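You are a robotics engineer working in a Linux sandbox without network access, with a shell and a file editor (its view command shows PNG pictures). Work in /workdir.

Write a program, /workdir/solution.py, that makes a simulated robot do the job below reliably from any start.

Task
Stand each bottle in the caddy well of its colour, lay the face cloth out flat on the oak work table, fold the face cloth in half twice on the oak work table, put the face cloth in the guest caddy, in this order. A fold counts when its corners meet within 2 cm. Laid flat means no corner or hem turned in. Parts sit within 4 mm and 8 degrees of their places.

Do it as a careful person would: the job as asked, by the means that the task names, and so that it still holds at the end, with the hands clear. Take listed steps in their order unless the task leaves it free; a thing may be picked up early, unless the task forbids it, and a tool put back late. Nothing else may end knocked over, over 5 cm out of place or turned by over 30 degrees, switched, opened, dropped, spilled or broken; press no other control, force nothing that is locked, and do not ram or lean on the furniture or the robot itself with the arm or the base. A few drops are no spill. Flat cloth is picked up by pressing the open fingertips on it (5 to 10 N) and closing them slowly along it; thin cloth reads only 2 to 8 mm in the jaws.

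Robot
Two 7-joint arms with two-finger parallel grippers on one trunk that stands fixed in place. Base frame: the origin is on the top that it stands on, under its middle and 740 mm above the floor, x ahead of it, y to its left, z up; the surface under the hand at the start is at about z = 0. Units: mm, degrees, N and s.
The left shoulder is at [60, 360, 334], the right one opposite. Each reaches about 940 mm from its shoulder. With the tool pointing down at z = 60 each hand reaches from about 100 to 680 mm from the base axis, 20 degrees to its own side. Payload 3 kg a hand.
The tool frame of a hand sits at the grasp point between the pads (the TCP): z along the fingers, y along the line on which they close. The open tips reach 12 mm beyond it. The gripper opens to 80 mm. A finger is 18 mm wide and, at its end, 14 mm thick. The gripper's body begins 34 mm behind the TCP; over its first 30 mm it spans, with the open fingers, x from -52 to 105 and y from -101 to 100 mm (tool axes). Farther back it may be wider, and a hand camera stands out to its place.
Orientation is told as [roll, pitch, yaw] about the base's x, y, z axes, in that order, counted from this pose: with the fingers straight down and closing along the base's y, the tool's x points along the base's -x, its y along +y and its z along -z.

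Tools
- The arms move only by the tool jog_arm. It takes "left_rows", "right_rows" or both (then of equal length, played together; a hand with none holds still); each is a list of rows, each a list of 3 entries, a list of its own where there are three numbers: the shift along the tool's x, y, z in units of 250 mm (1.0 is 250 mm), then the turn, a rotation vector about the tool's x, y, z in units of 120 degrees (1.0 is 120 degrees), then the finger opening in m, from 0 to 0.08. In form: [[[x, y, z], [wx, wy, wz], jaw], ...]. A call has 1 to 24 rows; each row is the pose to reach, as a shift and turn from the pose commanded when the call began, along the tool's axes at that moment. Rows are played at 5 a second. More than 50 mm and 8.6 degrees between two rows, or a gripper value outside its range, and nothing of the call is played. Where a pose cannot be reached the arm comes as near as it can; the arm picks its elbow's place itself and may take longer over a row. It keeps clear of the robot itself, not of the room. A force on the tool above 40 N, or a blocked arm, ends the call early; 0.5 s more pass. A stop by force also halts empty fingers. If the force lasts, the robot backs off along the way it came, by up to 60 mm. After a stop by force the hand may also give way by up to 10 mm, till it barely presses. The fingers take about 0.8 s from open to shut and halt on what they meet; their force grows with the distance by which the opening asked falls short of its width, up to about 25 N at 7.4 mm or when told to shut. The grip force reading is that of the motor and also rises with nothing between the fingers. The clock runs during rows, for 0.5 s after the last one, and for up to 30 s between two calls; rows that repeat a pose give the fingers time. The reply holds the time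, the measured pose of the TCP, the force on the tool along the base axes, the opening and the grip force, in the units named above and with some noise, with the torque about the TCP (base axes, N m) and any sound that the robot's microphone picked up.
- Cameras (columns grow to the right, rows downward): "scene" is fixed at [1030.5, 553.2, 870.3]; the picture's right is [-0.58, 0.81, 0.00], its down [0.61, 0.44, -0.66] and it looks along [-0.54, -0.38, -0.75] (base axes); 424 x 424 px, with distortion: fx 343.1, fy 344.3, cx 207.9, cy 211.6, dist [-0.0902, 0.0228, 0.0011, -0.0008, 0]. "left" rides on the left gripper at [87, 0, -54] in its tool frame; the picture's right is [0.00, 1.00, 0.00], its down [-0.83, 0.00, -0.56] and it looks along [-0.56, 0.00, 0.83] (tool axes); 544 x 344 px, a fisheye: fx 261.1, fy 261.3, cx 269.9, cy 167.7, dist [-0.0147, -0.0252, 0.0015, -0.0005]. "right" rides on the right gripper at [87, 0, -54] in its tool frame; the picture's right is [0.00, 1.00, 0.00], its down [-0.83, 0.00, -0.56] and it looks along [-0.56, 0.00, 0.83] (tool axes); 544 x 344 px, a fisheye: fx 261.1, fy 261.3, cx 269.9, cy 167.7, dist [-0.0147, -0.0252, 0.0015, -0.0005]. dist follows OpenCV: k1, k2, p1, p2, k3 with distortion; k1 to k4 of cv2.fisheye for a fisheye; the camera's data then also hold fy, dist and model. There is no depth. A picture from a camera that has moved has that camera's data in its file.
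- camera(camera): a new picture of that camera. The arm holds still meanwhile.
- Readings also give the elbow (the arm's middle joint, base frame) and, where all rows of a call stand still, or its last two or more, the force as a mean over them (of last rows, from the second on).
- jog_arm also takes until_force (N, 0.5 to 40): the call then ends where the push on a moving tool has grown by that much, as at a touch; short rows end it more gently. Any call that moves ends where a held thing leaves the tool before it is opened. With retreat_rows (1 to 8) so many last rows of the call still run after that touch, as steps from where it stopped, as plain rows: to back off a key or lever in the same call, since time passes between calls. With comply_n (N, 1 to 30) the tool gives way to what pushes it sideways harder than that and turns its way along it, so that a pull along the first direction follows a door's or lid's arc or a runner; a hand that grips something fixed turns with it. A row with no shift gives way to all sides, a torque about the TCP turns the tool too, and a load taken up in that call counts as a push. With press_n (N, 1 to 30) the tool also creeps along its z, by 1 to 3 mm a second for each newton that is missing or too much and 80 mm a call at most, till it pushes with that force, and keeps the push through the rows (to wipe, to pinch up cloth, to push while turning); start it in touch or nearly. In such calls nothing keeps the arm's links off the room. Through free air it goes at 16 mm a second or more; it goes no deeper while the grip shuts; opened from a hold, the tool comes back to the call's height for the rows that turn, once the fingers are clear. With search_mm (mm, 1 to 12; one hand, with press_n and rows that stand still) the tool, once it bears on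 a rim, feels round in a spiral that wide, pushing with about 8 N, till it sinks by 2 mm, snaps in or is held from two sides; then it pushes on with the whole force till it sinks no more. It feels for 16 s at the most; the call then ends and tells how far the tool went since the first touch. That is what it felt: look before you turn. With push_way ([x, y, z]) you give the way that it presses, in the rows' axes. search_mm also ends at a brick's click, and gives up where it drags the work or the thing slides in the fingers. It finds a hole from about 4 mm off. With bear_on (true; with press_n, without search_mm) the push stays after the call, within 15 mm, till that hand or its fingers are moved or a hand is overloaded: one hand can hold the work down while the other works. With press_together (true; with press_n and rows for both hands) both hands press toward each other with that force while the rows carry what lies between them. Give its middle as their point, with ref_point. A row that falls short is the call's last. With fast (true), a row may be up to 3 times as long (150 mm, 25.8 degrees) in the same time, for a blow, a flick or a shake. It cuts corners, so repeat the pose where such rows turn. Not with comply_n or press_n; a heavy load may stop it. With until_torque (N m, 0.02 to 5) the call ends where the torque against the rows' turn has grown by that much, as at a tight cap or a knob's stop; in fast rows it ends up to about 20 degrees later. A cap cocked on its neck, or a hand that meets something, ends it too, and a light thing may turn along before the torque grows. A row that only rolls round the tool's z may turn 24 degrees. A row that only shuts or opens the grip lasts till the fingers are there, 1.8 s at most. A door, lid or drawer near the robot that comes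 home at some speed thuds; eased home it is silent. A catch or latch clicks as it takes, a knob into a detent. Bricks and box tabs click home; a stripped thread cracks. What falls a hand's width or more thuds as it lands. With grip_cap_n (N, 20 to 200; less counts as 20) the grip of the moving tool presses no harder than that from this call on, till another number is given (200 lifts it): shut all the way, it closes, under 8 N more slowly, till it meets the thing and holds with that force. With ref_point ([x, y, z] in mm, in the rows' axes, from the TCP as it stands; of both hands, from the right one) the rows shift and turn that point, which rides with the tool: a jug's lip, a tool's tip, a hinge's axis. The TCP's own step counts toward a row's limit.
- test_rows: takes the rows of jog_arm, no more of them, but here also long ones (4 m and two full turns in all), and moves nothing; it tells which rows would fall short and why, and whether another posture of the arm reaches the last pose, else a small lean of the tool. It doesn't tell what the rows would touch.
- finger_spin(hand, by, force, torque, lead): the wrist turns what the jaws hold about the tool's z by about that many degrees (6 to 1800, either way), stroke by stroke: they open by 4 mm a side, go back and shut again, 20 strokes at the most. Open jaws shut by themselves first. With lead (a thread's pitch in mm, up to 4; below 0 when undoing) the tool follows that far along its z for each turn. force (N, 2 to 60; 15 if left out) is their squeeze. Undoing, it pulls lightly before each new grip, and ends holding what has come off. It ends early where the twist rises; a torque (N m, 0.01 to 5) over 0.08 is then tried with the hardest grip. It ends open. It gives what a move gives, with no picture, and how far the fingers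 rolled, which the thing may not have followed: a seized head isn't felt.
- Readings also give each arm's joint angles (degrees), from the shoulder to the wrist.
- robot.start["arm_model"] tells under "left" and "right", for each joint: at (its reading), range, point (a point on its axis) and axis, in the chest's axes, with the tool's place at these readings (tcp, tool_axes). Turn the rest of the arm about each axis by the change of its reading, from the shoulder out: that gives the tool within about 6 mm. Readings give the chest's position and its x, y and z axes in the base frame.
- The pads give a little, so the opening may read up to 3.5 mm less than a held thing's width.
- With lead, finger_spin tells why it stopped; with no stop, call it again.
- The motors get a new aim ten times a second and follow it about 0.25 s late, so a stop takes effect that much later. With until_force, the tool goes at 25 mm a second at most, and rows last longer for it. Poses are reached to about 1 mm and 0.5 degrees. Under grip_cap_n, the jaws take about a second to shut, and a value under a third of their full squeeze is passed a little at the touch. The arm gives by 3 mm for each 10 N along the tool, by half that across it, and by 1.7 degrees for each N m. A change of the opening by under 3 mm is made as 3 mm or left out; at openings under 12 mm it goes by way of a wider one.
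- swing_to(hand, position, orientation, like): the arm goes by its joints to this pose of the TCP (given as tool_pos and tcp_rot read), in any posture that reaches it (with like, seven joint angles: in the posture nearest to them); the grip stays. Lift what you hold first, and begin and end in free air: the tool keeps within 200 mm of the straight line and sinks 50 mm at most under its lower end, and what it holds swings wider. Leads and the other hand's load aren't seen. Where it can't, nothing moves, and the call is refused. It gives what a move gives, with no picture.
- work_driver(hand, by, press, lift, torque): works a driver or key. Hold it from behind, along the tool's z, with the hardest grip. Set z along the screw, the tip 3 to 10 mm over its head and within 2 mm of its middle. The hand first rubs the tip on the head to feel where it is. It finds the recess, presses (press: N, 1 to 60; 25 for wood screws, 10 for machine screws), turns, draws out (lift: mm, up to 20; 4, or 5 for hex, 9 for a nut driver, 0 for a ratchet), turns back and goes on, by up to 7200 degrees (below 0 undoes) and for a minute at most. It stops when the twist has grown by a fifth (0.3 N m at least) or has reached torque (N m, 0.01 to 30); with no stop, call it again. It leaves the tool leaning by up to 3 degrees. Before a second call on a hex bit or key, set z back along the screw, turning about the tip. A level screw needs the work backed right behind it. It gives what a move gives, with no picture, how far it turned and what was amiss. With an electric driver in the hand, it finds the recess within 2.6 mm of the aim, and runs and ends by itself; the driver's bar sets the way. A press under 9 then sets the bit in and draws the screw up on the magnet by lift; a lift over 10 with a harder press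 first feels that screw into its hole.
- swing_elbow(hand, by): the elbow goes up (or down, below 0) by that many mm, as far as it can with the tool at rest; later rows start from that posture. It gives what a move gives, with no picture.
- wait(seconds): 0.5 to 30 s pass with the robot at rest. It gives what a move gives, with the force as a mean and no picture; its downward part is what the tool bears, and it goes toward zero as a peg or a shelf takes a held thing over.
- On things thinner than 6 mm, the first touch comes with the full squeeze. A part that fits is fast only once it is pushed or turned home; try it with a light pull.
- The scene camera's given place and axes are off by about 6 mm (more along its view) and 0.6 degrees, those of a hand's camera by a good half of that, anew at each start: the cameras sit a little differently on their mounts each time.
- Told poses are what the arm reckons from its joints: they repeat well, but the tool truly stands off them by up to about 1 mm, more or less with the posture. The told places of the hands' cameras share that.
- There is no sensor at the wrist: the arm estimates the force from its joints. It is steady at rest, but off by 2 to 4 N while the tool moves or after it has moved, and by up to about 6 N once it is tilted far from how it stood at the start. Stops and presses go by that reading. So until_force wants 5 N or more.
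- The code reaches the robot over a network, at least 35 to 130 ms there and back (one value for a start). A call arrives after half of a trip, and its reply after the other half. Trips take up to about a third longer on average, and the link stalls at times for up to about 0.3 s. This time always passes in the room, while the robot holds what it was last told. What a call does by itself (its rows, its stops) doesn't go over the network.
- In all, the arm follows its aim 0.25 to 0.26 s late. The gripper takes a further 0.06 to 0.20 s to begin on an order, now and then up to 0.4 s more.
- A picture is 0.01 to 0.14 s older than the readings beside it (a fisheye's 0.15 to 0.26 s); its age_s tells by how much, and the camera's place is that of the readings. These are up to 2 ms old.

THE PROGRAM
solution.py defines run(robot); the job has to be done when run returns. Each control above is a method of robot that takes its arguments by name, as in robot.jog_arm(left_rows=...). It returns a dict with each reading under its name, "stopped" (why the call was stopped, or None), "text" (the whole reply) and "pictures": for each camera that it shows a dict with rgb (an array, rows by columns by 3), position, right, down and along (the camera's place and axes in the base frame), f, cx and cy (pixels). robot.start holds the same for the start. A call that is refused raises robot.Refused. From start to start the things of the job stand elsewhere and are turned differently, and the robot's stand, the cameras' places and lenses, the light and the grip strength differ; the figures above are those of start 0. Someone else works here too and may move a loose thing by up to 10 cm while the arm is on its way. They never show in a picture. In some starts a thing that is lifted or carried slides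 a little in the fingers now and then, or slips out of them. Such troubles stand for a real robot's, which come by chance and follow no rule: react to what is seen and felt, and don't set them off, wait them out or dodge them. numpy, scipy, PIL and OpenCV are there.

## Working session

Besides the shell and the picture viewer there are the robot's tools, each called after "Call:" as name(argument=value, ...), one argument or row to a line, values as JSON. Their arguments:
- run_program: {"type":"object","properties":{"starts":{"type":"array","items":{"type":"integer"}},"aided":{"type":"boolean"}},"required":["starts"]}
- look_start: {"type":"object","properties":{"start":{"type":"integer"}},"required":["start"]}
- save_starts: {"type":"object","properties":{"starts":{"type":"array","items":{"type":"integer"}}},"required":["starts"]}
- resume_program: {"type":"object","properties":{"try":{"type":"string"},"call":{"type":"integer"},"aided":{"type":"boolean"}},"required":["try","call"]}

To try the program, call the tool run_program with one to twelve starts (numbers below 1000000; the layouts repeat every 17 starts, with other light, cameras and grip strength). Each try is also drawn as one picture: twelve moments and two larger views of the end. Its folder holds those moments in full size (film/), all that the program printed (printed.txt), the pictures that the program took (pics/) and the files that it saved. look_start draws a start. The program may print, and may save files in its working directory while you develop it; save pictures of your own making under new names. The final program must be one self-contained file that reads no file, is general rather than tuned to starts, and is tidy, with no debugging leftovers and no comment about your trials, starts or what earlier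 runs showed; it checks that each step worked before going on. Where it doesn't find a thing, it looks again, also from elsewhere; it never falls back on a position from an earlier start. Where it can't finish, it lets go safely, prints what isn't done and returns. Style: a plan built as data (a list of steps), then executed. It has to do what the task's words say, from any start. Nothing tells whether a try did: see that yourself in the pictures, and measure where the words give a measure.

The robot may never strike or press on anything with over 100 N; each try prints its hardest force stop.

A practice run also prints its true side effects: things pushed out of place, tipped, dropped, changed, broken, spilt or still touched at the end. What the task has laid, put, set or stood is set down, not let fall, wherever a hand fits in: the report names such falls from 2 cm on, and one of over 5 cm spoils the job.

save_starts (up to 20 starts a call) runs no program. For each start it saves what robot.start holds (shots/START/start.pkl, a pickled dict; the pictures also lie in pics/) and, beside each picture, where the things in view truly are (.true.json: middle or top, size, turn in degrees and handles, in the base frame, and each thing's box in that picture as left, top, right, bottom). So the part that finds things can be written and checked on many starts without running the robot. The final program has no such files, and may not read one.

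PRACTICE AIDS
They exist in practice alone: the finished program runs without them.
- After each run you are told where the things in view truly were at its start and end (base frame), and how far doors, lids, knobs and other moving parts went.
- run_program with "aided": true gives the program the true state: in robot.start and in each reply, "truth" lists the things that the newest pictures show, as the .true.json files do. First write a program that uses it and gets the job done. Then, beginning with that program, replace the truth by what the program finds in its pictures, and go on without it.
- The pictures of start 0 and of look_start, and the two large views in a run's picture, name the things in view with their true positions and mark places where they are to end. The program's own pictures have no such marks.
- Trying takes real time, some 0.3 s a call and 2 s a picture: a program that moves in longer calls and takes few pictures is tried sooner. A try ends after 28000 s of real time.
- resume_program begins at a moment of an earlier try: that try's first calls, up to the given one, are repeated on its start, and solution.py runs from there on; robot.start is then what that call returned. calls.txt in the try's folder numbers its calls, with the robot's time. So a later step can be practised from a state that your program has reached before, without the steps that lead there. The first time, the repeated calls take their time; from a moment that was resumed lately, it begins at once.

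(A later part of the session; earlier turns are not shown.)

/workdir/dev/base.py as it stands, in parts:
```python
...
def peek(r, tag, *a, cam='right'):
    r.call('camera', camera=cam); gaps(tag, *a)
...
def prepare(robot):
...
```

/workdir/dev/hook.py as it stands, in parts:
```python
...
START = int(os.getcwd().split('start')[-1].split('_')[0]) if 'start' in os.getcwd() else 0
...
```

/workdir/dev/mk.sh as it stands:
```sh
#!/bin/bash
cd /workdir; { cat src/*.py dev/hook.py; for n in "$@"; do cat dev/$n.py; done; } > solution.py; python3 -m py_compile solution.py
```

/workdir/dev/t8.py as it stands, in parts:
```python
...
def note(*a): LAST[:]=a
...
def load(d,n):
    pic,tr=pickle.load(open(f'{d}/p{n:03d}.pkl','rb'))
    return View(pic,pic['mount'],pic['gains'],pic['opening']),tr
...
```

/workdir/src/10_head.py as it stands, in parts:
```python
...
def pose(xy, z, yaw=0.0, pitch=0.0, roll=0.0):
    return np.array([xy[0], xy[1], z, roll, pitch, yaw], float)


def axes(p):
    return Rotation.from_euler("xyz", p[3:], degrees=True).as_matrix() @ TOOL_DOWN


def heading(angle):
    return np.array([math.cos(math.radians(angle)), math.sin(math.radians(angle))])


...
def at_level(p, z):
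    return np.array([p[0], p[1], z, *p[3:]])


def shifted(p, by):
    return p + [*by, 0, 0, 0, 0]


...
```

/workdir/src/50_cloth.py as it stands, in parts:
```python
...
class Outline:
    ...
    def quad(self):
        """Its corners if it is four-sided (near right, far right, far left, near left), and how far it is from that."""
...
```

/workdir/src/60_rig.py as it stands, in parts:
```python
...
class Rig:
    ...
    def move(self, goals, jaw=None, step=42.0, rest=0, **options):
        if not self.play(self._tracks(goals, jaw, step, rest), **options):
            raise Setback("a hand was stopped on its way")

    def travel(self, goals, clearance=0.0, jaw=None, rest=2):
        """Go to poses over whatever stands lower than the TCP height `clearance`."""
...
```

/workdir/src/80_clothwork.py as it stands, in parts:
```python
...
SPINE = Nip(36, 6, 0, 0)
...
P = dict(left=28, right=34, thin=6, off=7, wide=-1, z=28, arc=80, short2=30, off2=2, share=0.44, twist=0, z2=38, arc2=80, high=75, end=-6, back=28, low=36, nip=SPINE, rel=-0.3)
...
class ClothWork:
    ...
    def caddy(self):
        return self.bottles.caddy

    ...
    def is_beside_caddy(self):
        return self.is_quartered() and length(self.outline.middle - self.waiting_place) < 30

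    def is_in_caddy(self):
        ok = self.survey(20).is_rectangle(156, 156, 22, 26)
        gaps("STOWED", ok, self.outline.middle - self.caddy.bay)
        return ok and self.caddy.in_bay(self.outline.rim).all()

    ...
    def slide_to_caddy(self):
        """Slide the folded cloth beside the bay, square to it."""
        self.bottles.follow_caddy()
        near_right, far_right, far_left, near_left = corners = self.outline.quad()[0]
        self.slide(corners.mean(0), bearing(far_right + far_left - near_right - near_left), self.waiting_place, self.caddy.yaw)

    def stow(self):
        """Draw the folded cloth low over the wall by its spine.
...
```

```bash
cd /workdir; cat > dev/s4.py <<'EOF'
def run(robot):
    P.update(dict(left=27, right=32, off=9, off2=2, short2=30, back=22, low=32, nip=SPINE, high=78, end=-6))
    rig, job, cloth = prepare(robot)
    V = [dict(rel=-0.3), dict(rel=0.3)][START % 2]
    P.update(V); note('VAR', V)
    cloth.slide_to_caddy(); cloth.is_beside_caddy(); cloth.stow(); cloth.is_in_caddy()
EOF
dev/mk.sh base s4
```

```text
(no output)
```

Call:
run_program(
  starts=[12,13,14,15,16,17,18,19,20,21,22,23],
  aided=true,
)

```text
start 12: the program ran to its end; ended at 191 s after 85 calls; force stops 0; side effects: none; picture: runs/029_start12/film.png
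truly, at the start (base frame, mm): after sun bottle middle [325.0, 279.0, 44.0], turned -111.0 degrees; bath foam bottle middle [385.0, 148.0, 44.0], turned -102.0 degrees; hand wash bottle middle [438.0, 372.0, 39.0], turned 166.0 degrees; bath salts bottle middle [306.0, 161.0, 37.0], turned -84.0 degrees; shampoo bottle middle [355.0, 213.0, 44.0], turned -75.0 degrees; face cloth middle [327.0, -117.0, 12.0], its own corners [[385.0, -5.0, 3.0], [303.0, 51.0, 3.0], [234.0, -228.0, 10.0], [350.0, -286.0, 3.0]], 43% lying open; oak work table top [303.0, -100.0, 0.0], turned -90.0 degrees; guest caddy top [291.0, -425.0, 5.0], turned -90.0 degrees; toiletries tray middle [355.0, 213.0, 6.0], turned -99.0 degrees; yellow t-shirt middle [591.0, -471.0, 32.0], its own corners (two of the hem, then the upper outer ends) [[512.0, -475.0, 1.0], [584.0, -467.0, 1.0], [640.0, -569.0, 1.0], [536.0, -394.0, 1.0]], the middle of its top edge [675.0, -493.0, 5.0], 20% lying open; guest caddy middle [328.0, -425.0, 14.0], turned -90.0 degrees; clock case tray middle [503.0, -190.0, -180.0], turned -90.0 degrees
truly, at the end (base frame, mm): after sun bottle middle [325.0, 279.0, 44.0], turned -111.0 degrees; bath foam bottle middle [384.0, 147.0, 44.0], turned -105.0 degrees; hand wash bottle middle [438.0, 372.0, 39.0], turned 166.0 degrees; bath salts bottle middle [306.0, 161.0, 37.0], turned -84.0 degrees; shampoo bottle middle [355.0, 213.0, 44.0], turned -75.0 degrees; face cloth middle [302.0, -420.0, 18.0], its own corners [[234.0, -346.0, 8.0], [242.0, -335.0, 12.0], [243.0, -335.0, 18.0], [254.0, -346.0, 27.0]], 26% lying open; oak work table top [303.0, -100.0, 0.0], turned -90.0 degrees; guest caddy top [292.0, -423.0, 5.0], turned -90.0 degrees; guest caddy middle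 [329.0, -423.0, 14.0], turned -90.0 degrees; yellow t-shirt middle [591.0, -471.0, 32.0], its own corners (two of the hem, then the upper outer ends) [[512.0, -475.0, 1.0], [584.0, -467.0, 1.0], [640.0, -569.0, 1.0], [536.0, -394.0, 1.0]], the middle of its top edge [675.0, -493.0, 5.0], 20% lying open

start 13: the program ran to its end; ended at 188 s after 85 calls; force stops 0; side effects: none; picture: runs/029_start13/film.png
truly, at the start (base frame, mm): after sun bottle middle [302.0, 277.0, 44.0], turned -84.0 degrees; bath foam bottle middle [415.0, 187.0, 44.0], turned -75.0 degrees; hand wash bottle middle [357.0, 299.0, 44.0], turned 132.0 degrees; bath salts bottle middle [339.0, 162.0, 37.0], turned -57.0 degrees; shampoo bottle middle [359.0, 232.0, 44.0], turned -48.0 degrees; face cloth middle [356.0, -128.0, 12.0], its own corners [[411.0, -14.0, 3.0], [327.0, 40.0, 3.0], [266.0, -241.0, 10.0], [385.0, -296.0, 3.0]], 43% lying open; oak work table top [303.0, -100.0, 0.0], turned -90.0 degrees; guest caddy top [291.0, -425.0, 5.0], turned -90.0 degrees; toiletries tray middle [359.0, 232.0, 6.0], turned -72.0 degrees
truly, at the end (base frame, mm): after sun bottle middle [302.0, 277.0, 44.0], turned -84.0 degrees; bath foam bottle middle [415.0, 187.0, 44.0], turned -75.0 degrees; hand wash bottle middle [357.0, 299.0, 44.0], turned 132.0 degrees; bath salts bottle middle [339.0, 162.0, 37.0], turned -57.0 degrees; shampoo bottle middle [359.0, 232.0, 44.0], turned -48.0 degrees; face cloth middle [288.0, -418.0, 18.0], its own corners [[219.0, -354.0, 8.0], [220.0, -344.0, 14.0], [217.0, -348.0, 19.0], [214.0, -358.0, 26.0]], 25% lying open; oak work table top [303.0, -100.0, 0.0], turned -90.0 degrees; guest caddy top [290.0, -425.0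, 5.0], turned -90.0 degrees; guest caddy middle [328.0, -425.0, 14.0], turned -90.0 degrees; yellow t-shirt middle [591.0, -471.0, 32.0], its own corners (two of the hem, then the upper outer ends) [[512.0, -475.0, 1.0], [584.0, -467.0, 1.0], [640.0, -569.0, 1.0], [536.0, -394.0, 1.0]], the middle of its top edge [675.0, -493.0, 5.0], 20% lying open

start 14: the program ran to its end; ended at 165 s after 75 calls; force stops 0; side effects: none; picture: runs/029_start14/film.png
truly, at the start (base frame, mm): after sun bottle middle [325.0, 373.0, 44.0], turned -96.0 degrees; bath foam bottle middle [416.0, 261.0, 44.0], turned -87.0 degrees; hand wash bottle middle [432.0, 456.0, 39.0], turned 152.0 degrees; bath salts bottle middle [337.0, 253.0, 37.0], turned -69.0 degrees; shampoo bottle middle [371.0, 317.0, 44.0], turned -60.0 degrees; face cloth middle [378.0, -9.0, 12.0], its own corners [[415.0, 112.0, 3.0], [324.0, 153.0, 3.0], [307.0, -135.0, 10.0], [432.0, -171.0, 3.0]], 43% lying open; oak work table top [303.0, 0.0, 0.0], turned -90.0 degrees; guest caddy top [290.0, -325.0, 5.0], turned -90.0 degrees; toiletries tray middle [371.0, 317.0, 6.0], turned -84.0 degrees
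truly, at the end (base frame, mm): after sun bottle middle [325.0, 373.0, 44.0], turned -96.0 degrees; bath foam bottle middle [416.0, 261.0, 44.0], turned -87.0 degrees; hand wash bottle middle [432.0, 456.0, 39.0], turned 152.0 degrees; bath salts bottle middle [337.0, 253.0, 37.0], turned -69.0 degrees; shampoo bottle middle [371.0, 317.0, 44.0], turned -60.0 degrees; face cloth middle [292.0, -324.0, 18.0], its own corners [[225.0, -252.0, 8.0], [226.0, -246.0, 13.0], [231.0, -243.0, 20.0], [225.0, -259.0, 27.0]], 26% lying open; oak work table top [303.0, 0.0, 0.0], turned -90.0 degrees; guest caddy top [290.0, -325.0, 5.0], turned -90.0 degrees; guest caddy middle [328.0, -325.0, 14.0], turned -90.0 degrees; yellow t-shirt middle [591.0, -371.0, 32.0], its own corners (two of the hem, then the upper outer ends) [[512.0, -376.0, 1.0], [584.0, -367.0, 1.0], [640.0, -469.0, 1.0], [536.0, -294.0, 1.0]], the middle of its top edge [675.0, -393.0, 5.0], 20% lying open; toiletries tray middle [371.0, 317.0, 6.0], turned -84.0 degrees

start 15: the program ran to its end; ended at 187 s after 85 calls; force stops 0; side effects: none; picture: runs/029_start15/film.png
truly, at the start (base frame, mm): after sun bottle middle [313.0, 275.0, 44.0], turned -102.0 degrees; bath foam bottle middle [393.0, 155.0, 44.0], turned -93.0 degrees; hand wash bottle middle [354.0, 347.0, 39.0], turned 39.0 degrees; bath salts bottle middle [313.0, 155.0, 37.0], turned -75.0 degrees; shampoo bottle middle [353.0, 215.0, 44.0], turned -66.0 degrees; face cloth middle [345.0, -77.0, 12.0], its own corners [[398.0, 38.0, 3.0], [313.0, 91.0, 3.0], [257.0, -191.0, 10.0], [376.0, -245.0, 3.0]], 42% lying open; oak work table top [303.0, -100.0, 0.0], turned -90.0 degrees; guest caddy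 top [291.0, -425.0, 5.0], turned -90.0 degrees; toiletries tray middle [353.0, 215.0, 6.0], turned -90.0 degrees; yellow t-shirt middle [591.0, -471.0, 32.0], its own corners (two of the hem, then the upper outer ends) [[512.0, -475.0, 1.0], [584.0, -467.0, 1.0], [640.0, -569.0, 1.0], [536.0, -394.0, 1.0]], the middle of its top edge [675.0, -493.0, 5.0], 20% lying open
truly, at the end (base frame, mm): after sun bottle middle [313.0, 275.0, 44.0], turned -102.0 degrees; bath foam bottle middle [393.0, 155.0, 44.0], turned -93.0 degrees; hand wash bottle middle [354.0, 347.0, 39.0], turned 39.0 degrees; bath salts bottle middle [313.0, 155.0, 37.0], turned -75.0 degrees; shampoo bottle middle [353.0, 215.0, 44.0], turned -66.0 degrees; face cloth middle [286.0, -411.0, 20.0], its own corners [[210.0, -355.0, 8.0], [209.0, -348.0, 14.0], [214.0, -340.0, 15.0], [214.0, -361.0, 26.0]], 26% lying open; oak work table top [303.0, -100.0, 0.0], turned -90.0 degrees; guest caddy top [291.0, -425.0, 5.0], turned -90.0 degrees; guest caddy middle [328.0, -425.0, 14.0], turned -90.0 degrees; yellow t-shirt middle [591.0, -471.0, 32.0], its own corners (two of the hem, then the upper outer ends) [[512.0, -475.0, 1.0], [584.0, -467.0, 1.0], [640.0, -569.0, 1.0], [536.0, -394.0, 1.0]], the middle of its top edge [675.0, -493.0, 5.0], 20% lying open

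start 16: the program ran to its end; ended at 168 s after 75 calls; force stops 0; side effects: none; picture: runs/029_start16/film.png
truly, at the start (base frame, mm): after sun bottle middle [306.0, 375.0, 44.0], turned -101.0 degrees; bath foam bottle middle [388.0, 257.0, 44.0], turned -92.0 degrees; hand wash bottle middle [454.0, 372.0, 39.0], turned -108.0 degrees; bath salts bottle middle [308.0, 255.0, 37.0], turned -74.0 degrees; shampoo bottle middle [347.0, 316.0, 44.0], turned -65.0 degrees; face cloth middle [375.0, -4.0, 12.0], its own corners [[428.0, 111.0, 3.0], [343.0, 164.0, 3.0], [288.0, -119.0, 10.0], [407.0, -172.0, 3.0]], 42% lying open; oak work table top [303.0, 0.0, 0.0], turned -90.0 degrees; guest caddy top [290.0, -325.0, 5.0], turned -90.0 degrees; toiletries tray middle [347.0, 316.0, 6.0], turned -89.0 degrees
truly, at the end (base frame, mm): after sun bottle middle [306.0, 375.0, 44.0], turned -101.0 degrees; bath foam bottle middle [388.0, 257.0, 44.0], turned -92.0 degrees; hand wash bottle middle [454.0, 372.0, 39.0], turned -108.0 degrees; bath salts bottle middle [308.0, 255.0, 37.0], turned -74.0 degrees; shampoo bottle middle [347.0, 316.0, 44.0], turned -65.0 degrees; face cloth middle [292.0, -327.0, 18.0], its own corners [[220.0, -255.0, 8.0], [222.0, -253.0, 16.0], [229.0, -247.0, 20.0], [217.0, -265.0, 26.0]], 25% lying open; oak work table top [303.0, 0.0, 0.0], turned -90.0 degrees; guest caddy top [290.0, -325.0, 5.0], turned -90.0 degrees; guest caddy middle [328.0, -325.0, 14.0], turned -90.0 degrees; yellow t-shirt middle [591.0, -371.0, 32.0], its own corners (two of the hem, then the upper outer ends) [[512.0, -376.0, 1.0], [584.0, -367.0, 1.0], [640.0, -469.0, 1.0], [536.0, -294.0, 1.0]], the middle of its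 top edge [675.0, -393.0, 5.0], 20% lying open; toiletries tray middle [347.0, 316.0, 6.0], turned -89.0 degrees

start 17: the program ran to its end; ended at 172 s after 75 calls; force stops 0; side effects: none; picture: runs/029_start17/film.png
truly, at the start (base frame, mm): after sun bottle middle [363.0, 375.0, 44.0], turned -102.0 degrees; bath foam bottle middle [443.0, 255.0, 44.0], turned -93.0 degrees; hand wash bottle middle [504.0, 411.0, 39.0], turned 60.0 degrees; bath salts bottle middle [363.0, 255.0, 37.0], turned -75.0 degrees; shampoo bottle middle [403.0, 315.0, 44.0], turned -66.0 degrees; face cloth middle [416.0, -17.0, 12.0], its own corners [[471.0, 97.0, 3.0], [387.0, 151.0, 3.0], [327.0, -131.0, 10.0], [445.0, -185.0, 3.0]], 43% lying open; oak work table top [353.0, 0.0, 0.0], turned -90.0 degrees; guest caddy top [340.0, -325.0, 5.0], turned -90.0 degrees; toiletries tray middle [403.0, 315.0, 6.0], turned -90.0 degrees; yellow t-shirt middle [641.0, -371.0, 32.0], its own corners (two of the hem, then the upper outer ends) [[562.0, -376.0, 1.0], [634.0, -367.0, 1.0], [690.0, -469.0, 1.0], [586.0, -294.0, 1.0]], the middle of its top edge [725.0, -393.0, 5.0], 20% lying open
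truly, at the end (base frame, mm): after sun bottle middle [363.0, 375.0, 44.0], turned -102.0 degrees; bath foam bottle middle [443.0, 255.0, 44.0], turned -93.0 degrees; hand wash bottle middle [504.0, 411.0, 39.0], turned 60.0 degrees; bath salts bottle middle [363.0, 255.0, 37.0], turned -75.0 degrees; shampoo bottle middle [403.0, 315.0, 44.0], turned -66.0 degrees; face cloth middle [336.0, -324.0, 19.0], its own corners [[265.0, -261.0, 8.0], [266.0, -259.0, 14.0], [267.0, -245.0, 13.0], [260.0, -263.0, 27.0]], 26% lying open; oak work table top [353.0, 0.0, 0.0], turned -90.0 degrees; guest caddy top [340.0, -325.0, 5.0], turned -90.0 degrees; guest caddy middle [378.0, -325.0, 14.0], turned -90.0 degrees; yellow t-shirt middle [641.0, -371.0, 32.0], its own corners (two of the hem, then the upper outer ends) [[562.0, -376.0, 1.0], [634.0, -367.0, 1.0], [690.0, -469.0, 1.0], [586.0, -294.0, 1.0]], the middle of its top edge [725.0, -393.0, 5.0], 20% lying open; toiletries tray middle [403.0, 315.0, 6.0], turned -90.0 degrees

start 18: the program ran to its end; ended at 186 s after 85 calls; force stops 0; side effects: none; picture: runs/029_start18/film.png
truly, at the start (base frame, mm): after sun bottle middle [333.0, 292.0, 44.0], turned -104.0 degrees; bath foam bottle middle [408.0, 169.0, 44.0], turned -95.0 degrees; hand wash bottle middle [413.0, 289.0, 44.0], turned -86.0 degrees; bath salts bottle middle [328.0, 172.0, 37.0], turned -77.0 degrees; shampoo bottle middle [371.0, 231.0, 44.0], turned -68.0 degrees; face cloth middle [306.0, -154.0, 14.0], its own corners [[365.0, -41.0, 3.0], [281.0, 13.0, 3.0], [215.0, -264.0, 11.0], [313.0, -313.0, 35.0]], 41% lying open; oak work table top [303.0, -100.0, 0.0], turned -90.0 degrees; guest caddy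 top [291.0, -425.0, 5.0], turned -90.0 degrees; toiletries tray middle [371.0, 231.0, 6.0], turned -92.0 degrees
truly, at the end (base frame, mm): after sun bottle middle [333.0, 292.0, 44.0], turned -104.0 degrees; bath foam bottle middle [408.0, 169.0, 44.0], turned -95.0 degrees; hand wash bottle middle [413.0, 289.0, 44.0], turned -86.0 degrees; bath salts bottle middle [328.0, 172.0, 37.0], turned -77.0 degrees; shampoo bottle middle [371.0, 231.0, 44.0], turned -68.0 degrees; face cloth middle [289.0, -424.0, 18.0], its own corners [[217.0, -355.0, 8.0], [218.0, -346.0, 16.0], [212.0, -359.0, 19.0], [221.0, -365.0, 27.0]], 27% lying open; oak work table top [303.0, -100.0, 0.0], turned -90.0 degrees; guest caddy top [291.0, -425.0, 5.0], turned -90.0 degrees; guest caddy middle [328.0, -425.0, 14.0], turned -90.0 degrees; yellow t-shirt middle [591.0, -471.0, 32.0], its own corners (two of the hem, then the upper outer ends) [[512.0, -475.0, 1.0], [584.0, -467.0, 1.0], [640.0, -569.0, 1.0], [536.0, -394.0, 1.0]], the middle of its top edge [675.0, -493.0, 5.0], 20% lying open

start 19: the program ran to its end; ended at 185 s after 85 calls; force stops 0; side effects: none; picture: runs/029_start19/film.png
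truly, at the start (base frame, mm): after sun bottle middle [377.0, 324.0, 44.0], turned -103.0 degrees; bath foam bottle middle [455.0, 202.0, 44.0], turned -94.0 degrees; hand wash bottle middle [481.0, 394.0, 39.0], turned -160.0 degrees; bath salts bottle middle [375.0, 204.0, 37.0], turned -76.0 degrees; shampoo bottle middle [416.0, 263.0, 44.0], turned -67.0 degrees; face cloth middle [364.0, -104.0, 14.0], its own corners [[428.0, 6.0, 3.0], [347.0, 65.0, 3.0], [267.0, -209.0, 11.0], [363.0, -264.0, 36.0]], 42% lying open; oak work table top [353.0, -50.0, 0.0], turned -90.0 degrees; guest caddy top [340.0, -375.0, 5.0], turned -90.0 degrees; toiletries tray middle [416.0, 263.0, 6.0], turned -91.0 degrees; yellow t-shirt middle [641.0, -421.0, 32.0], its own corners (two of the hem, then the upper outer ends) [[562.0, -426.0, 1.0], [634.0, -417.0, 1.0], [690.0, -519.0, 1.0], [586.0, -344.0, 1.0]], the middle of its top edge [725.0, -443.0, 5.0], 20% lying open
truly, at the end (base frame, mm): after sun bottle middle [377.0, 324.0, 44.0], turned -103.0 degrees; bath foam bottle middle [455.0, 202.0, 44.0], turned -94.0 degrees; hand wash bottle middle [481.0, 394.0, 39.0], turned -160.0 degrees; bath salts bottle middle [375.0, 204.0, 37.0], turned -76.0 degrees; shampoo bottle middle [416.0, 263.0, 44.0], turned -67.0 degrees; face cloth middle [341.0, -362.0, 20.0], its own corners [[273.0, -299.0, 8.0], [277.0, -288.0, 13.0], [272.0, -282.0, 18.0], [273.0, -311.0, 26.0]], 26% lying open; oak work table top [353.0, -50.0, 0.0], turned -90.0 degrees; guest caddy top [340.0, -375.0, 5.0], turned -90.0 degrees; guest caddy middle [378.0, -375.0, 14.0], turned -90.0 degrees; yellow t-shirt middle [641.0, -421.0, 32.0], its own corners (two of the hem, then the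 upper outer ends) [[562.0, -426.0, 1.0], [634.0, -417.0, 1.0], [690.0, -519.0, 1.0], [586.0, -344.0, 1.0]], the middle of its top edge [725.0, -443.0, 5.0], 20% lying open

start 20: the program ran to its end; ended at 191 s after 85 calls; force stops 0; side effects: none; picture: runs/029_start20/film.png
truly, at the start (base frame, mm): after sun bottle middle [311.0, 320.0, 44.0], turned -100.0 degrees; bath foam bottle middle [396.0, 203.0, 44.0], turned -91.0 degrees; hand wash bottle middle [405.0, 411.0, 39.0], turned -153.0 degrees; bath salts bottle middle [316.0, 200.0, 37.0], turned -73.0 degrees; shampoo bottle middle [354.0, 262.0, 44.0], turned -64.0 degrees; face cloth middle [315.0, -39.0, 12.0], its own corners [[377.0, 72.0, 3.0], [297.0, 131.0, 3.0], [218.0, -146.0, 10.0], [332.0, -209.0, 3.0]], 42% lying open; oak work table top [303.0, -50.0, 0.0], turned -90.0 degrees; toiletries tray middle [354.0, 262.0, 6.0], turned -88.0 degrees; yellow t-shirt middle [591.0, -421.0, 32.0], its own corners (two of the hem, then the upper outer ends) [[512.0, -426.0, 1.0], [584.0, -417.0, 1.0], [640.0, -519.0, 1.0], [536.0, -344.0, 1.0]], the middle of its top edge [675.0, -443.0, 5.0], 20% lying open
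truly, at the end (base frame, mm): after sun bottle middle [311.0, 320.0, 44.0], turned -100.0 degrees; bath foam bottle middle [354.0, 228.0, 19.0], turned -124.0 degrees; hand wash bottle middle [405.0, 411.0, 39.0], turned -153.0 degrees; bath salts bottle middle [316.0, 200.0, 37.0], turned -72.0 degrees; shampoo bottle middle [354.0, 262.0, 44.0], turned -64.0 degrees; face cloth middle [289.0, -373.0, 18.0], its own corners [[217.0, -304.0, 8.0], [221.0, -295.0, 12.0], [226.0, -291.0, 16.0], [219.0, -307.0, 26.0]], 26% lying open; oak work table top [303.0, -50.0, 0.0], turned -90.0 degrees; guest caddy top [290.0, -374.0, 5.0], turned -90.0 degrees; guest caddy middle [328.0, -374.0, 14.0], turned -90.0 degrees; yellow t-shirt middle [591.0, -421.0, 32.0], its own corners (two of the hem, then the upper outer ends) [[512.0, -426.0, 1.0], [584.0, -417.0, 1.0], [640.0, -519.0, 1.0], [536.0, -344.0, 1.0]], the middle of its top edge [675.0, -443.0, 5.0], 20% lying open

start 21: the program ran to its end; ended at 191 s after 85 calls; force stops 0; side effects: none; picture: runs/029_start21/film.png
truly, at the start (base frame, mm): after sun bottle middle [363.0, 275.0, 44.0], turned -102.0 degrees; bath foam bottle middle [443.0, 155.0, 44.0], turned -93.0 degrees; hand wash bottle middle [462.0, 367.0, 39.0], turned -19.0 degrees; bath salts bottle middle [363.0, 155.0, 37.0], turned -75.0 degrees; shampoo bottle middle [403.0, 215.0, 44.0], turned -66.0 degrees; face cloth middle [411.0, -97.0, 12.0], its own corners [[455.0, 22.0, 3.0], [367.0, 68.0, 3.0], [332.0, -218.0, 10.0], [455.0, -262.0, 3.0]], 43% lying open; oak work table top [353.0, -100.0, 0.0], turned -90.0 degrees; guest caddy top [341.0, -425.0, 5.0], turned -90.0 degrees; toiletries tray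 middle [403.0, 215.0, 6.0], turned -90.0 degrees; guest caddy middle [378.0, -425.0, 14.0], turned -90.0 degrees; yellow t-shirt middle [641.0, -471.0, 32.0], its own corners (two of the hem, then the upper outer ends) [[562.0, -475.0, 1.0], [634.0, -467.0, 1.0], [690.0, -569.0, 1.0], [586.0, -394.0, 1.0]], the middle of its top edge [725.0, -493.0, 5.0], 20% lying open
truly, at the end (base frame, mm): after sun bottle middle [363.0, 275.0, 44.0], turned -102.0 degrees; bath foam bottle middle [443.0, 155.0, 44.0], turned -91.0 degrees; hand wash bottle middle [462.0, 367.0, 39.0], turned -19.0 degrees; bath salts bottle middle [363.0, 155.0, 37.0], turned -75.0 degrees; shampoo bottle middle [403.0, 215.0, 44.0], turned -66.0 degrees; face cloth middle [341.0, -417.0, 18.0], its own corners [[269.0, -348.0, 8.0], [276.0, -337.0, 13.0], [277.0, -336.0, 19.0], [288.0, -350.0, 28.0]], 26% lying open; oak work table top [353.0, -100.0, 0.0], turned -90.0 degrees; guest caddy top [341.0, -422.0, 5.0], turned -90.0 degrees; guest caddy middle [378.0, -423.0, 14.0], turned -90.0 degrees; yellow t-shirt middle [641.0, -471.0, 32.0], its own corners (two of the hem, then the upper outer ends) [[562.0, -475.0, 1.0], [634.0, -467.0, 1.0], [690.0, -569.0, 1.0], [586.0, -394.0, 1.0]], the middle of its top edge [725.0, -493.0, 5.0], 20% lying open

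start 22: the program ran to its end; ended at 185 s after 85 calls; force stops 0; side effects: none; picture: runs/029_start22/film.png
truly, at the start (base frame, mm): after sun bottle middle [370.0, 324.0, 44.0], turned -102.0 degrees; bath foam bottle middle [451.0, 205.0, 44.0], turned -93.0 degrees; hand wash bottle middle [440.0, 419.0, 39.0], turned 127.0 degrees; bath salts bottle middle [371.0, 204.0, 37.0], turned -75.0 degrees; shampoo bottle middle [411.0, 265.0, 44.0], turned -66.0 degrees; face cloth middle [344.0, -18.0, 12.0], its own corners [[411.0, 89.0, 3.0], [333.0, 152.0, 3.0], [242.0, -121.0, 10.0], [354.0, -189.0, 3.0]], 43% lying open; oak work table top [353.0, -50.0, 0.0], turned -90.0 degrees; guest caddy top [341.0, -375.0, 5.0], turned -90.0 degrees; toiletries tray middle [411.0, 265.0, 6.0], turned -90.0 degrees; yellow t-shirt middle [641.0, -421.0, 32.0], its own corners (two of the hem, then the upper outer ends) [[562.0, -425.0, 1.0], [634.0, -417.0, 1.0], [690.0, -519.0, 1.0], [586.0, -344.0, 1.0]], the middle of its top edge [725.0, -443.0, 5.0], 20% lying open
truly, at the end (base frame, mm): after sun bottle middle [370.0, 324.0, 44.0], turned -102.0 degrees; bath foam bottle middle [451.0, 205.0, 44.0], turned -92.0 degrees; hand wash bottle middle [440.0, 419.0, 39.0], turned 127.0 degrees; bath salts bottle middle [371.0, 204.0, 37.0], turned -75.0 degrees; shampoo bottle middle [411.0, 265.0, 44.0], turned -66.0 degrees; face cloth middle [345.0, -374.0, 18.0], its own corners [[277.0, -301.0, 8.0], [278.0, -295.0, 16.0], [281.0, -293.0, 21.0], [289.0, -306.0, 27.0]], 26% lying open; oak work table top [353.0, -50.0, 0.0], turned -90.0 degrees; guest caddy top [341.0, -375.0, 5.0], turned -90.0 degrees; guest caddy middle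 [378.0, -375.0, 14.0], turned -90.0 degrees; yellow t-shirt middle [641.0, -421.0, 32.0], its own corners (two of the hem, then the upper outer ends) [[562.0, -425.0, 1.0], [634.0, -417.0, 1.0], [690.0, -519.0, 1.0], [586.0, -344.0, 1.0]], the middle of its top edge [725.0, -443.0, 5.0], 20% lying open

start 23: the program ran to its end; ended at 194 s after 85 calls; force stops 0; side effects: none; picture: runs/029_start23/film.png
truly, at the start (base frame, mm): after sun bottle middle [363.0, 325.0, 44.0], turned -102.0 degrees; bath foam bottle middle [443.0, 205.0, 44.0], turned -93.0 degrees; hand wash bottle middle [492.0, 422.0, 39.0], turned -167.0 degrees; bath salts bottle middle [363.0, 205.0, 37.0], turned -75.0 degrees; shampoo bottle middle [403.0, 265.0, 44.0], turned -66.0 degrees; face cloth middle [376.0, -90.0, 12.0], its own corners [[428.0, 26.0, 3.0], [343.0, 78.0, 3.0], [289.0, -205.0, 10.0], [402.0, -256.0, 6.0]], 42% lying open; oak work table top [353.0, -50.0, 0.0], turned -90.0 degrees; guest caddy top [340.0, -375.0, 5.0], turned -90.0 degrees; toiletries tray middle [403.0, 265.0, 6.0], turned -90.0 degrees; guest caddy middle [378.0, -375.0, 14.0], turned -90.0 degrees
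truly, at the end (base frame, mm): after sun bottle middle [363.0, 325.0, 44.0], turned -102.0 degrees; bath foam bottle middle [443.0, 205.0, 44.0], turned -93.0 degrees; hand wash bottle middle [492.0, 422.0, 39.0], turned -167.0 degrees; bath salts bottle middle [363.0, 205.0, 37.0], turned -75.0 degrees; shampoo bottle middle [403.0, 265.0, 44.0], turned -66.0 degrees; face cloth middle [336.0, -359.0, 20.0], its own corners [[264.0, -302.0, 8.0], [260.0, -297.0, 13.0], [263.0, -291.0, 17.0], [262.0, -313.0, 27.0]], 25% lying open; oak work table top [353.0, -50.0, 0.0], turned -90.0 degrees; guest caddy top [341.0, -375.0, 5.0], turned -90.0 degrees; guest caddy middle [378.0, -375.0, 14.0], turned -90.0 degrees; yellow t-shirt middle [641.0, -421.0, 32.0], its own corners (two of the hem, then the upper outer ends) [[562.0, -425.0, 1.0], [634.0, -417.0, 1.0], [690.0, -519.0, 1.0], [586.0, -344.0, 1.0]], the middle of its top edge [725.0, -443.0, 5.0], 20% lying open
```

```bash
cd /workdir; python3 dev/st.py 029; python3 dev/f1.py 029 | cut -d'|' -f2,5
```

```text
#  {rel: -0.3} 
  12 F2   3,  8  -2, 14   9, 12 =15 N   0  -4 L -12 -21 B -10 -18 | d   5,  3  11, -3  11,-12 -> 20 mid [10.  3.] w7.5
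  14 F2  -2,  3  -1,  7  -2, -3 =10 N   0  -3 L  -8 -15 B  -1  -8 | d   3,  3   7,  2   2, -4 -> 17 mid [2. 1.] w8.1
  16 F2   1,  2   4, 15  -2,  2 =16 N  -2  -4 L -15 -21 B -11 -15 | d   1,  0   5, -7  -1,-12 -> 22 mid [ 2. -2.] w8.9
  18 F2  -2,  3  -2,  7   6,  2 = 9 N  -5  -8 L -21 -23 B -16 -16 | d   3,  6  -3,-11  -2,-12 -> 19 mid [-2.  1.] w8.3
  20 F2   1,  2   2, 10   0, -2 =12 N  -1  -2 L -11 -17 B  -7 -12 | d   3,  7   7,  3   2, -1 -> 17 mid [-1.  1.] w8.8
  22 F2   1,  4   0, 13   7,  8 =13 N   0  -4 L -11 -20 B  -9 -18 | d   0,  2   4, -5   5,-13 -> 16 mid [4. 1.] w8.7
#  {rel: 0.3} 
  13 F2  -2,  1  -3,  7  -2, -1 = 8 N  -3  -5 L -19 -23 B -10 -13 | d   3,  9   1, -1  -3, -3 -> 15 mid [-2.  7.] w8.4
  15 F2   1,  4   1, 17   2,  9 =17 N  -1  -4 L  -7 -22 B  -7 -21 | d  -2,  3   3, -2   2,-15 -> 21 mid [-5. 14.] w5.6
  17 F2   3,  6   2, 17   0,  8 =17 N  -1  -5 L -12 -23 B  -7 -17 | d  -2, -4   0, -1  -5,-10 -> 19 mid [-4.  1.] w8.1
  19 F2   2,  4  -3, 16   3,  4 =16 N  -1  -4 L  -8 -28 B  -3 -21 | d   2,  7   2,  1  -3,-16 -> 29 mid [ 1. 13.] w8.3
  21 F2   2,  7  -3, 11   9,  7 =13 N   0  -4 L  -9 -19 B  -7 -16 | d   5,  4  11,  1  10, -9 -> 19 mid [0. 5.] w8.4
  23 F2   1,  6  -1, 15  -1,  6 =15 N  -1  -3 L  -9 -23 B  -9 -22 | d  -5, -1   0, -4  -1,-17 -> 22 mid [-5. 16.] w7.7
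 G   3   8   9  -9  12   4 | F2 4 8 -1 15 10 13 16
 G  -2   1  10   1   8   6 | F2 -1 1 -2 7 -1 0 7
 G  -2   3   6   2   9   7 | F2 -3 3 -2 7 -3 -2 9
 G   2   4  12  -2  11  16 | F2 1 4 2 17 3 9 17
 G   0   1  11   3  11   6 | F2 1 1 5 14 -1 3 15
 G   4   4  15   4   9  15 | F2 3 6 2 16 1 8 16
 G  -3   4   9  -4  10   6 | F2 -2 4 -1 8 7 4 9
 G   1   3  11 -10   9   2 | F2 2 4 -3 16 4 6 16
 G   1   2   8   1  11  16 | F2 1 3 2 10 0 0 10
 G   1   7  10  -9  10   4 | F2 1 7 -3 12 9 7 13
 G   1   4  10  -5  10   6 | F2 1 5 0 14 8 10 14
 G   1   6   9   0  12  15 | F2 2 6 -1 14 0 7 14
```

```bash
cd /workdir; cat > dev/s6.py <<'EOF'
def stroke(self, height, opening, by, k):
    rig, left = self.rig, heading(self.caddy.yaw + 90)
    start = pose(self.outline.middle + (40 - opening / 2) * left, 5 + height + 14.4, self.caddy.yaw, 20)
    start[:2] -= 12 * axes(start)[:2, 2]
    rig.travel({"right": at_level(start, 70)}, 70, jaw=opening, rest=1)
    rig.move({"right": start}, step=10, rest=2)
    f = rig.state['right_force']
    rig.move({"right": shifted(start, by * left)}, step=3, rest=2)
    rig.move({"right": at_level(shifted(start, by * left), 70)}, step=15, rest=1)
    peek(rig, f"T_S{k}", f)
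def closeups(self):
    rig = self.rig
    c = self.outline.quad()[0][3]
    for p in (pose(c + (70, 0), 130, 0, 20), pose(c + (60, 60), 110, 45, 20), pose(c + (20, 0), 160, 0, 20)):
        rig.travel({"right": p}, 110, jaw=80); peek(rig, "CLOSE")
def run(robot):
    P.update(dict(left=27, right=32, off=9, off2=2, short2=32, back=22, low=32, nip=SPINE, high=78, end=-6, rel=-0.3))
    rig, job, cloth = prepare(robot)
    opening = [0, 50][START % 2]
    note('VAR', opening)
    cloth.slide_to_caddy(); cloth.is_beside_caddy(); cloth.stow(); cloth.is_in_caddy(); closeups(cloth)
    for k, h in enumerate((23, 20, 17, 14)):
        stroke(cloth, h, opening, 8, k)
    closeups(cloth)
EOF
cat > dev/ts.py <<'EOF'
import sys,glob,re,pickle,numpy as np
for pre in sys.argv[1:]:
  rows=[]
  for d in glob.glob(f'/workdir/runs/{pre}*'):
    s=d.split('start')[-1].rjust(3); last=None; var=''
    for l in open(d+'/log.txt'):
        if '] VAR' in l: var=l.split('VAR')[1].strip()
        m=re.search(r' p(\d+)\] (STOWED|T_S\w+) ',l)
        if not m: continue
        pic,tr=pickle.load(open(f'{d}/p{int(m.group(1)):03d}.pkl','rb')); t={}
        for x in tr:
            if x['name']=='face cloth': t.update(x)
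        if not t: s+=' | ?'; continue
        c=np.array(t['own_corners'])[:,:2]; sp=np.linalg.norm(c[:,None]-c,axis=2).max()
        if last is None: s+=' '+' '.join(f'{a:3.0f},{b:3.0f}' for a,b in c[1:]-c[0])+f' ={sp:2.0f}'
        else: s+=' |'+''.join(f'{v:3.0f}' for v in (c-last)[:,1])+f' x{(c-last)[3,0]:2.0f} ={sp:2.0f}'
        last=c
    rows.append((var,s))
  for v,s in sorted(rows): print(v.ljust(3),s)
EOF
dev/mk.sh base s6
```

```text
(no output)
```

Call:
run_program(
  starts=[24,25,26,27,28,29],
  aided=true,
)

```text
start 24: the program ran to its end; ended at 232 s after 117 calls; force stops 0; side effects: none; picture: runs/030_start24/film.png
truly, at the start (base frame, mm): after sun bottle middle [313.0, 275.0, 44.0], turned -102.0 degrees; bath foam bottle middle [393.0, 155.0, 44.0], turned -93.0 degrees; hand wash bottle middle [385.0, 368.0, 39.0], turned 127.0 degrees; bath salts bottle middle [313.0, 155.0, 37.0], turned -75.0 degrees; shampoo bottle middle [353.0, 215.0, 44.0], turned -66.0 degrees; face cloth middle [338.0, -141.0, 12.0], its own corners [[389.0, -24.0, 3.0], [303.0, 26.0, 3.0], [252.0, -257.0, 10.0], [365.0, -306.0, 6.0]], 42% lying open; oak work table top [303.0, -100.0, 0.0], turned -90.0 degrees; guest caddy top [290.0, -425.0, 5.0], turned -90.0 degrees; toiletries tray middle [353.0, 215.0, 6.0], turned -90.0 degrees
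truly, at the end (base frame, mm): after sun bottle middle [313.0, 275.0, 44.0], turned -102.0 degrees; bath foam bottle middle [391.0, 154.0, 44.0], turned -102.0 degrees; hand wash bottle middle [385.0, 368.0, 39.0], turned 127.0 degrees; bath salts bottle middle [313.0, 155.0, 37.0], turned -75.0 degrees; shampoo bottle middle [353.0, 215.0, 44.0], turned -66.0 degrees; face cloth middle [297.0, -421.0, 18.0], its own corners [[226.0, -361.0, 8.0], [231.0, -342.0, 10.0], [227.0, -342.0, 15.0], [245.0, -339.0, 23.0]], 27% lying open; oak work table top [303.0, -100.0, 0.0], turned -90.0 degrees; guest caddy top [291.0, -425.0, 5.0], turned -90.0 degrees; guest caddy middle [328.0, -425.0, 14.0], turned -90.0 degrees; yellow t-shirt middle [591.0, -471.0, 32.0], its own corners (two of the hem, then the upper outer ends) [[512.0, -475.0, 1.0], [584.0, -467.0, 1.0], [640.0, -569.0, 1.0], [536.0, -394.0, 1.0]], the middle of its top edge [675.0, -493.0, 5.0], 20% lying open

start 25: the program ran to its end; ended at 224 s after 117 calls; force stops 0; side effects: none; picture: runs/030_start25/film.png
truly, at the start (base frame, mm): after sun bottle middle [381.0, 284.0, 44.0], turned -106.0 degrees; bath foam bottle middle [452.0, 158.0, 44.0], turned -97.0 degrees; hand wash bottle middle [438.0, 284.0, 44.0], turned 102.0 degrees; bath salts bottle middle [373.0, 164.0, 37.0], turned -79.0 degrees; shampoo bottle middle [417.0, 221.0, 44.0], turned -70.0 degrees; face cloth middle [378.0, -86.0, 12.0], its own corners [[429.0, 29.0, 3.0], [344.0, 81.0, 4.0], [292.0, -203.0, 10.0], [412.0, -254.0, 3.0]], 43% lying open; oak work table top [353.0, -100.0, 0.0], turned -90.0 degrees; guest caddy top [341.0, -425.0, 5.0], turned -90.0 degrees; toiletries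 tray middle [417.0, 221.0, 6.0], turned -94.0 degrees; yellow t-shirt middle [641.0, -471.0, 32.0], its own corners (two of the hem, then the upper outer ends) [[562.0, -475.0, 1.0], [634.0, -467.0, 1.0], [690.0, -569.0, 1.0], [586.0, -394.0, 1.0]], the middle of its top edge [725.0, -493.0, 5.0], 20% lying open; guest caddy middle [378.0, -425.0, 14.0], turned -90.0 degrees
truly, at the end (base frame, mm): after sun bottle middle [381.0, 284.0, 44.0], turned -106.0 degrees; bath foam bottle middle [452.0, 158.0, 44.0], turned -97.0 degrees; hand wash bottle middle [438.0, 284.0, 44.0], turned 102.0 degrees; bath salts bottle middle [373.0, 164.0, 37.0], turned -79.0 degrees; shampoo bottle middle [417.0, 221.0, 44.0], turned -70.0 degrees; face cloth middle [343.0, -420.0, 19.0], its own corners [[275.0, -344.0, 8.0], [286.0, -342.0, 17.0], [279.0, -349.0, 20.0], [270.0, -357.0, 27.0]], 25% lying open; oak work table top [353.0, -100.0, 0.0], turned -90.0 degrees; guest caddy top [340.0, -425.0, 5.0], turned -90.0 degrees; guest caddy middle [378.0, -425.0, 14.0], turned -90.0 degrees; yellow t-shirt middle [641.0, -471.0, 32.0], its own corners (two of the hem, then the upper outer ends) [[562.0, -475.0, 1.0], [634.0, -467.0, 1.0], [690.0, -569.0, 1.0], [586.0, -394.0, 1.0]], the middle of its top edge [725.0, -493.0, 5.0], 20% lying open

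start 26: the program ran to its end; ended at 232 s after 117 calls; force stops 0; side effects: none; picture: runs/030_start26/film.png
truly, at the start (base frame, mm): after sun bottle middle [313.0, 275.0, 44.0], turned -102.0 degrees; bath foam bottle middle [393.0, 155.0, 44.0], turned -93.0 degrees; hand wash bottle middle [454.0, 292.0, 39.0], turned 46.0 degrees; bath salts bottle middle [313.0, 155.0, 37.0], turned -75.0 degrees; shampoo bottle middle [353.0, 215.0, 44.0], turned -66.0 degrees; face cloth middle [322.0, -113.0, 12.0], its own corners [[381.0, -1.0, 3.0], [299.0, 55.0, 4.0], [228.0, -224.0, 10.0], [344.0, -283.0, 3.0]], 43% lying open; oak work table top [303.0, -100.0, 0.0], turned -90.0 degrees; guest caddy top [290.0, -425.0, 5.0], turned -90.0 degrees; toiletries tray middle [353.0, 215.0, 6.0], turned -90.0 degrees
truly, at the end (base frame, mm): bath foam bottle middle [393.0, 155.0, 44.0], turned -93.0 degrees; hand wash bottle middle [454.0, 292.0, 39.0], turned 46.0 degrees; bath salts bottle middle [313.0, 155.0, 37.0], turned -75.0 degrees; shampoo bottle middle [353.0, 215.0, 44.0], turned -66.0 degrees; face cloth middle [287.0, -424.0, 18.0], its own corners [[215.0, -361.0, 8.0], [217.0, -352.0, 12.0], [218.0, -346.0, 17.0], [211.0, -360.0, 26.0]], 27% lying open; oak work table top [303.0, -100.0, 0.0], turned -90.0 degrees; guest caddy top [290.0, -425.0, 5.0], turned -90.0 degrees; guest caddy middle [328.0, -425.0, 14.0], turned -90.0 degrees; yellow t-shirt middle [591.0, -471.0, 32.0], its own corners (two of the hem, then the upper outer ends) [[512.0, -476.0, 1.0], [584.0, -467.0, 1.0], [640.0, -569.0, 1.0], [536.0, -394.0, 1.0]], the middle of its top edge [675.0, -493.0, 5.0], 20% lying open

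start 27: the program ran to its end; ended at 226 s after 117 calls; force stops 0; side effects: none; picture: runs/030_start27/film.png
truly, at the start (base frame, mm): after sun bottle middle [320.0, 273.0, 44.0], turned -98.0 degrees; bath foam bottle middle [408.0, 158.0, 44.0], turned -89.0 degrees; hand wash bottle middle [403.0, 367.0, 39.0], turned -107.0 degrees; bath salts bottle middle [328.0, 153.0, 37.0], turned -71.0 degrees; shampoo bottle middle [364.0, 216.0, 44.0], turned -62.0 degrees; face cloth middle [323.0, -108.0, 12.0], its own corners [[375.0, 8.0, 3.0], [290.0, 60.0, 3.0], [236.0, -223.0, 10.0], [356.0, -275.0, 3.0]], 43% lying open; oak work table top [303.0, -100.0, 0.0], turned -90.0 degrees; guest caddy top [291.0, -425.0, 5.0], turned -90.0 degrees; toiletries tray middle [364.0, 216.0, 6.0], turned -86.0 degrees; yellow t-shirt middle [591.0, -471.0, 32.0], its own corners (two of the hem, then the upper outer ends) [[512.0, -475.0, 1.0], [584.0, -467.0, 1.0], [640.0, -569.0, 1.0], [536.0, -394.0, 1.0]], the middle of its top edge [675.0, -493.0, 5.0], 20% lying open
truly, at the end (base frame, mm): after sun bottle middle [320.0, 273.0, 44.0], turned -98.0 degrees; bath foam bottle middle [408.0, 158.0, 44.0], turned -89.0 degrees; hand wash bottle middle [403.0, 367.0, 39.0], turned -107.0 degrees; bath salts bottle middle [328.0, 153.0, 37.0], turned -71.0 degrees; shampoo bottle middle [364.0, 216.0, 44.0], turned -62.0 degrees; face cloth middle [287.0, -416.0, 18.0], its own corners [[211.0, -363.0, 8.0], [212.0, -355.0, 13.0], [214.0, -345.0, 14.0], [212.0, -357.0, 26.0]], 26% lying open; oak work table top [303.0, -100.0, 0.0], turned -90.0 degrees; guest caddy top [291.0, -425.0, 5.0], turned -90.0 degrees; guest caddy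 middle [328.0, -425.0, 14.0], turned -90.0 degrees; yellow t-shirt middle [591.0, -471.0, 32.0], its own corners (two of the hem, then the upper outer ends) [[512.0, -475.0, 1.0], [584.0, -467.0, 1.0], [640.0, -569.0, 1.0], [536.0, -394.0, 1.0]], the middle of its top edge [675.0, -493.0, 5.0], 20% lying open

start 28: the program ran to its end; ended at 224 s after 117 calls; force stops 0; side effects: none; picture: runs/030_start28/film.png
truly, at the start (base frame, mm): after sun bottle middle [313.0, 375.0, 44.0], turned -102.0 degrees; bath foam bottle middle [393.0, 255.0, 44.0], turned -93.0 degrees; hand wash bottle middle [382.0, 469.0, 39.0], turned 18.0 degrees; bath salts bottle middle [313.0, 255.0, 37.0], turned -75.0 degrees; shampoo bottle middle [353.0, 315.0, 44.0], turned -66.0 degrees; face cloth middle [311.0, -40.0, 12.0], its own corners [[367.0, 74.0, 3.0], [284.0, 128.0, 3.0], [222.0, -153.0, 10.0], [330.0, -206.0, 8.0]], 42% lying open; oak work table top [303.0, 0.0, 0.0], turned -90.0 degrees; guest caddy top [291.0, -325.0, 5.0], turned -90.0 degrees; toiletries tray middle [353.0, 315.0, 6.0], turned -90.0 degrees
truly, at the end (base frame, mm): bath foam bottle middle [391.0, 254.0, 44.0], turned -102.0 degrees; bath salts bottle middle [313.0, 255.0, 37.0], turned -75.0 degrees; shampoo bottle middle [353.0, 315.0, 44.0], turned -66.0 degrees; face cloth middle [288.0, -316.0, 18.0], its own corners [[214.0, -258.0, 8.0], [221.0, -240.0, 9.0], [209.0, -250.0, 18.0], [217.0, -247.0, 25.0]], 27% lying open; oak work table top [303.0, 0.0, 0.0], turned -90.0 degrees; guest caddy top [290.0, -325.0, 5.0], turned -90.0 degrees; guest caddy middle [328.0, -325.0, 14.0], turned -90.0 degrees; yellow t-shirt middle [591.0, -371.0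, 32.0], its own corners (two of the hem, then the upper outer ends) [[512.0, -375.0, 1.0], [584.0, -367.0, 1.0], [640.0, -469.0, 1.0], [536.0, -294.0, 1.0]], the middle of its top edge [675.0, -393.0, 5.0], 20% lying open; toiletries tray middle [353.0, 315.0, 6.0], turned -90.0 degrees

start 29: the program ran to its end; ended at 237 s after 117 calls; force stops 0; side effects: none; picture: runs/030_start29/film.png
truly, at the start (base frame, mm): after sun bottle middle [325.0, 279.0, 44.0], turned -111.0 degrees; bath foam bottle middle [385.0, 148.0, 44.0], turned -102.0 degrees; hand wash bottle middle [438.0, 371.0, 39.0], turned 166.0 degrees; bath salts bottle middle [306.0, 161.0, 37.0], turned -84.0 degrees; shampoo bottle middle [355.0, 213.0, 44.0], turned -75.0 degrees; face cloth middle [327.0, -117.0, 12.0], its own corners [[385.0, -5.0, 3.0], [303.0, 51.0, 3.0], [234.0, -228.0, 10.0], [350.0, -287.0, 3.0]], 43% lying open; oak work table top [303.0, -100.0, 0.0], turned -90.0 degrees; guest caddy top [290.0, -425.0, 5.0], turned -90.0 degrees; toiletries tray middle [355.0, 213.0, 6.0], turned -99.0 degrees
truly, at the end (base frame, mm): bath foam bottle middle [335.0, 174.0, 19.0], turned 98.0 degrees; hand wash bottle middle [438.0, 371.0, 39.0], turned 166.0 degrees; bath salts bottle middle [151.0, 76.0, 14.0], turned 47.0 degrees; shampoo bottle middle [355.0, 213.0, 44.0], turned -75.0 degrees; face cloth middle [286.0, -421.0, 19.0], its own corners [[212.0, -360.0, 8.0], [218.0, -349.0, 12.0], [218.0, -348.0, 17.0], [213.0, -355.0, 26.0]], 26% lying open; oak work table top [303.0, -100.0, 0.0], turned -90.0 degrees; guest caddy top [290.0, -425.0, 5.0], turned -90.0 degrees; guest caddy middle [328.0, -425.0, 14.0], turned -90.0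 degrees; yellow t-shirt middle [591.0, -471.0, 32.0], its own corners (two of the hem, then the upper outer ends) [[512.0, -476.0, 1.0], [584.0, -467.0, 1.0], [640.0, -569.0, 1.0], [536.0, -394.0, 1.0]], the middle of its top edge [675.0, -493.0, 5.0], 20% lying open
```

```bash
cd /workdir; python3 dev/ts.py 030; python3 - <<'EOF'
import cv2,numpy as np,re,glob
rows=[]
for d in sorted(glob.glob('/workdir/runs/030*'))[:4]:
    n=[int(m.group(1)) for m in re.finditer(r' p(\d+)\] CLOSE',open(d+'/log.txt').read())][:3]
    rows.append(np.hstack([cv2.imread(f'{d}/my_p{k:03d}.png')[:260,60:480] for k in n]))
cv2.imwrite('/tmp/a.png',np.vstack(rows))
EOF
```

```text
0    24   5, 15   0, 11  19, 10 =21 |  0  0  0  0 x 0 =21 |  0  1  4  3 x 1 =24 |  0  1  2  4 x 0 =26 |  0  2  2  5 x-1 =29
0    26   3,  8   4, 12  -1, -4 =17 |  0  0  0  0 x 0 =17 |  0  0  0  0 x-1 =17 |  0  0  0  1 x-1 =17 |  0  1  3  4 x-1 =16
0    28   7, 14  -5,  2   2, -5 =20 |  0  0  0  0 x 0 =19 |  0  0  0  5 x 0 =16 |  0  1  2  5 x 0 =16 |  0  3  4  6 x 1 =19
50   25  11,  1   4, -8  -2,-20 =25 |  0  0  0  0 x-2 =26 |  0  0  1  1 x 0 =25 |  0  1  0  4 x-1 =23 |  1  1  3  3 x 0 =22
50   27   2,  5   4, 12   5, -5 =17 |  0  1  1  2 x-2 =16 |  0  0  1  1 x-1 =16 |  0  0  2  3 x-1 =16 |  0  2  2  5 x 0 =18
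50   29   6,  7   7,  7   3, -9 =16 |  0  0  0  1 x 0 =16 |  0  0  1  6 x-1 =11 |  0  1  1  2 x 0 =11 |  0  3  3  5 x-1 =13
```

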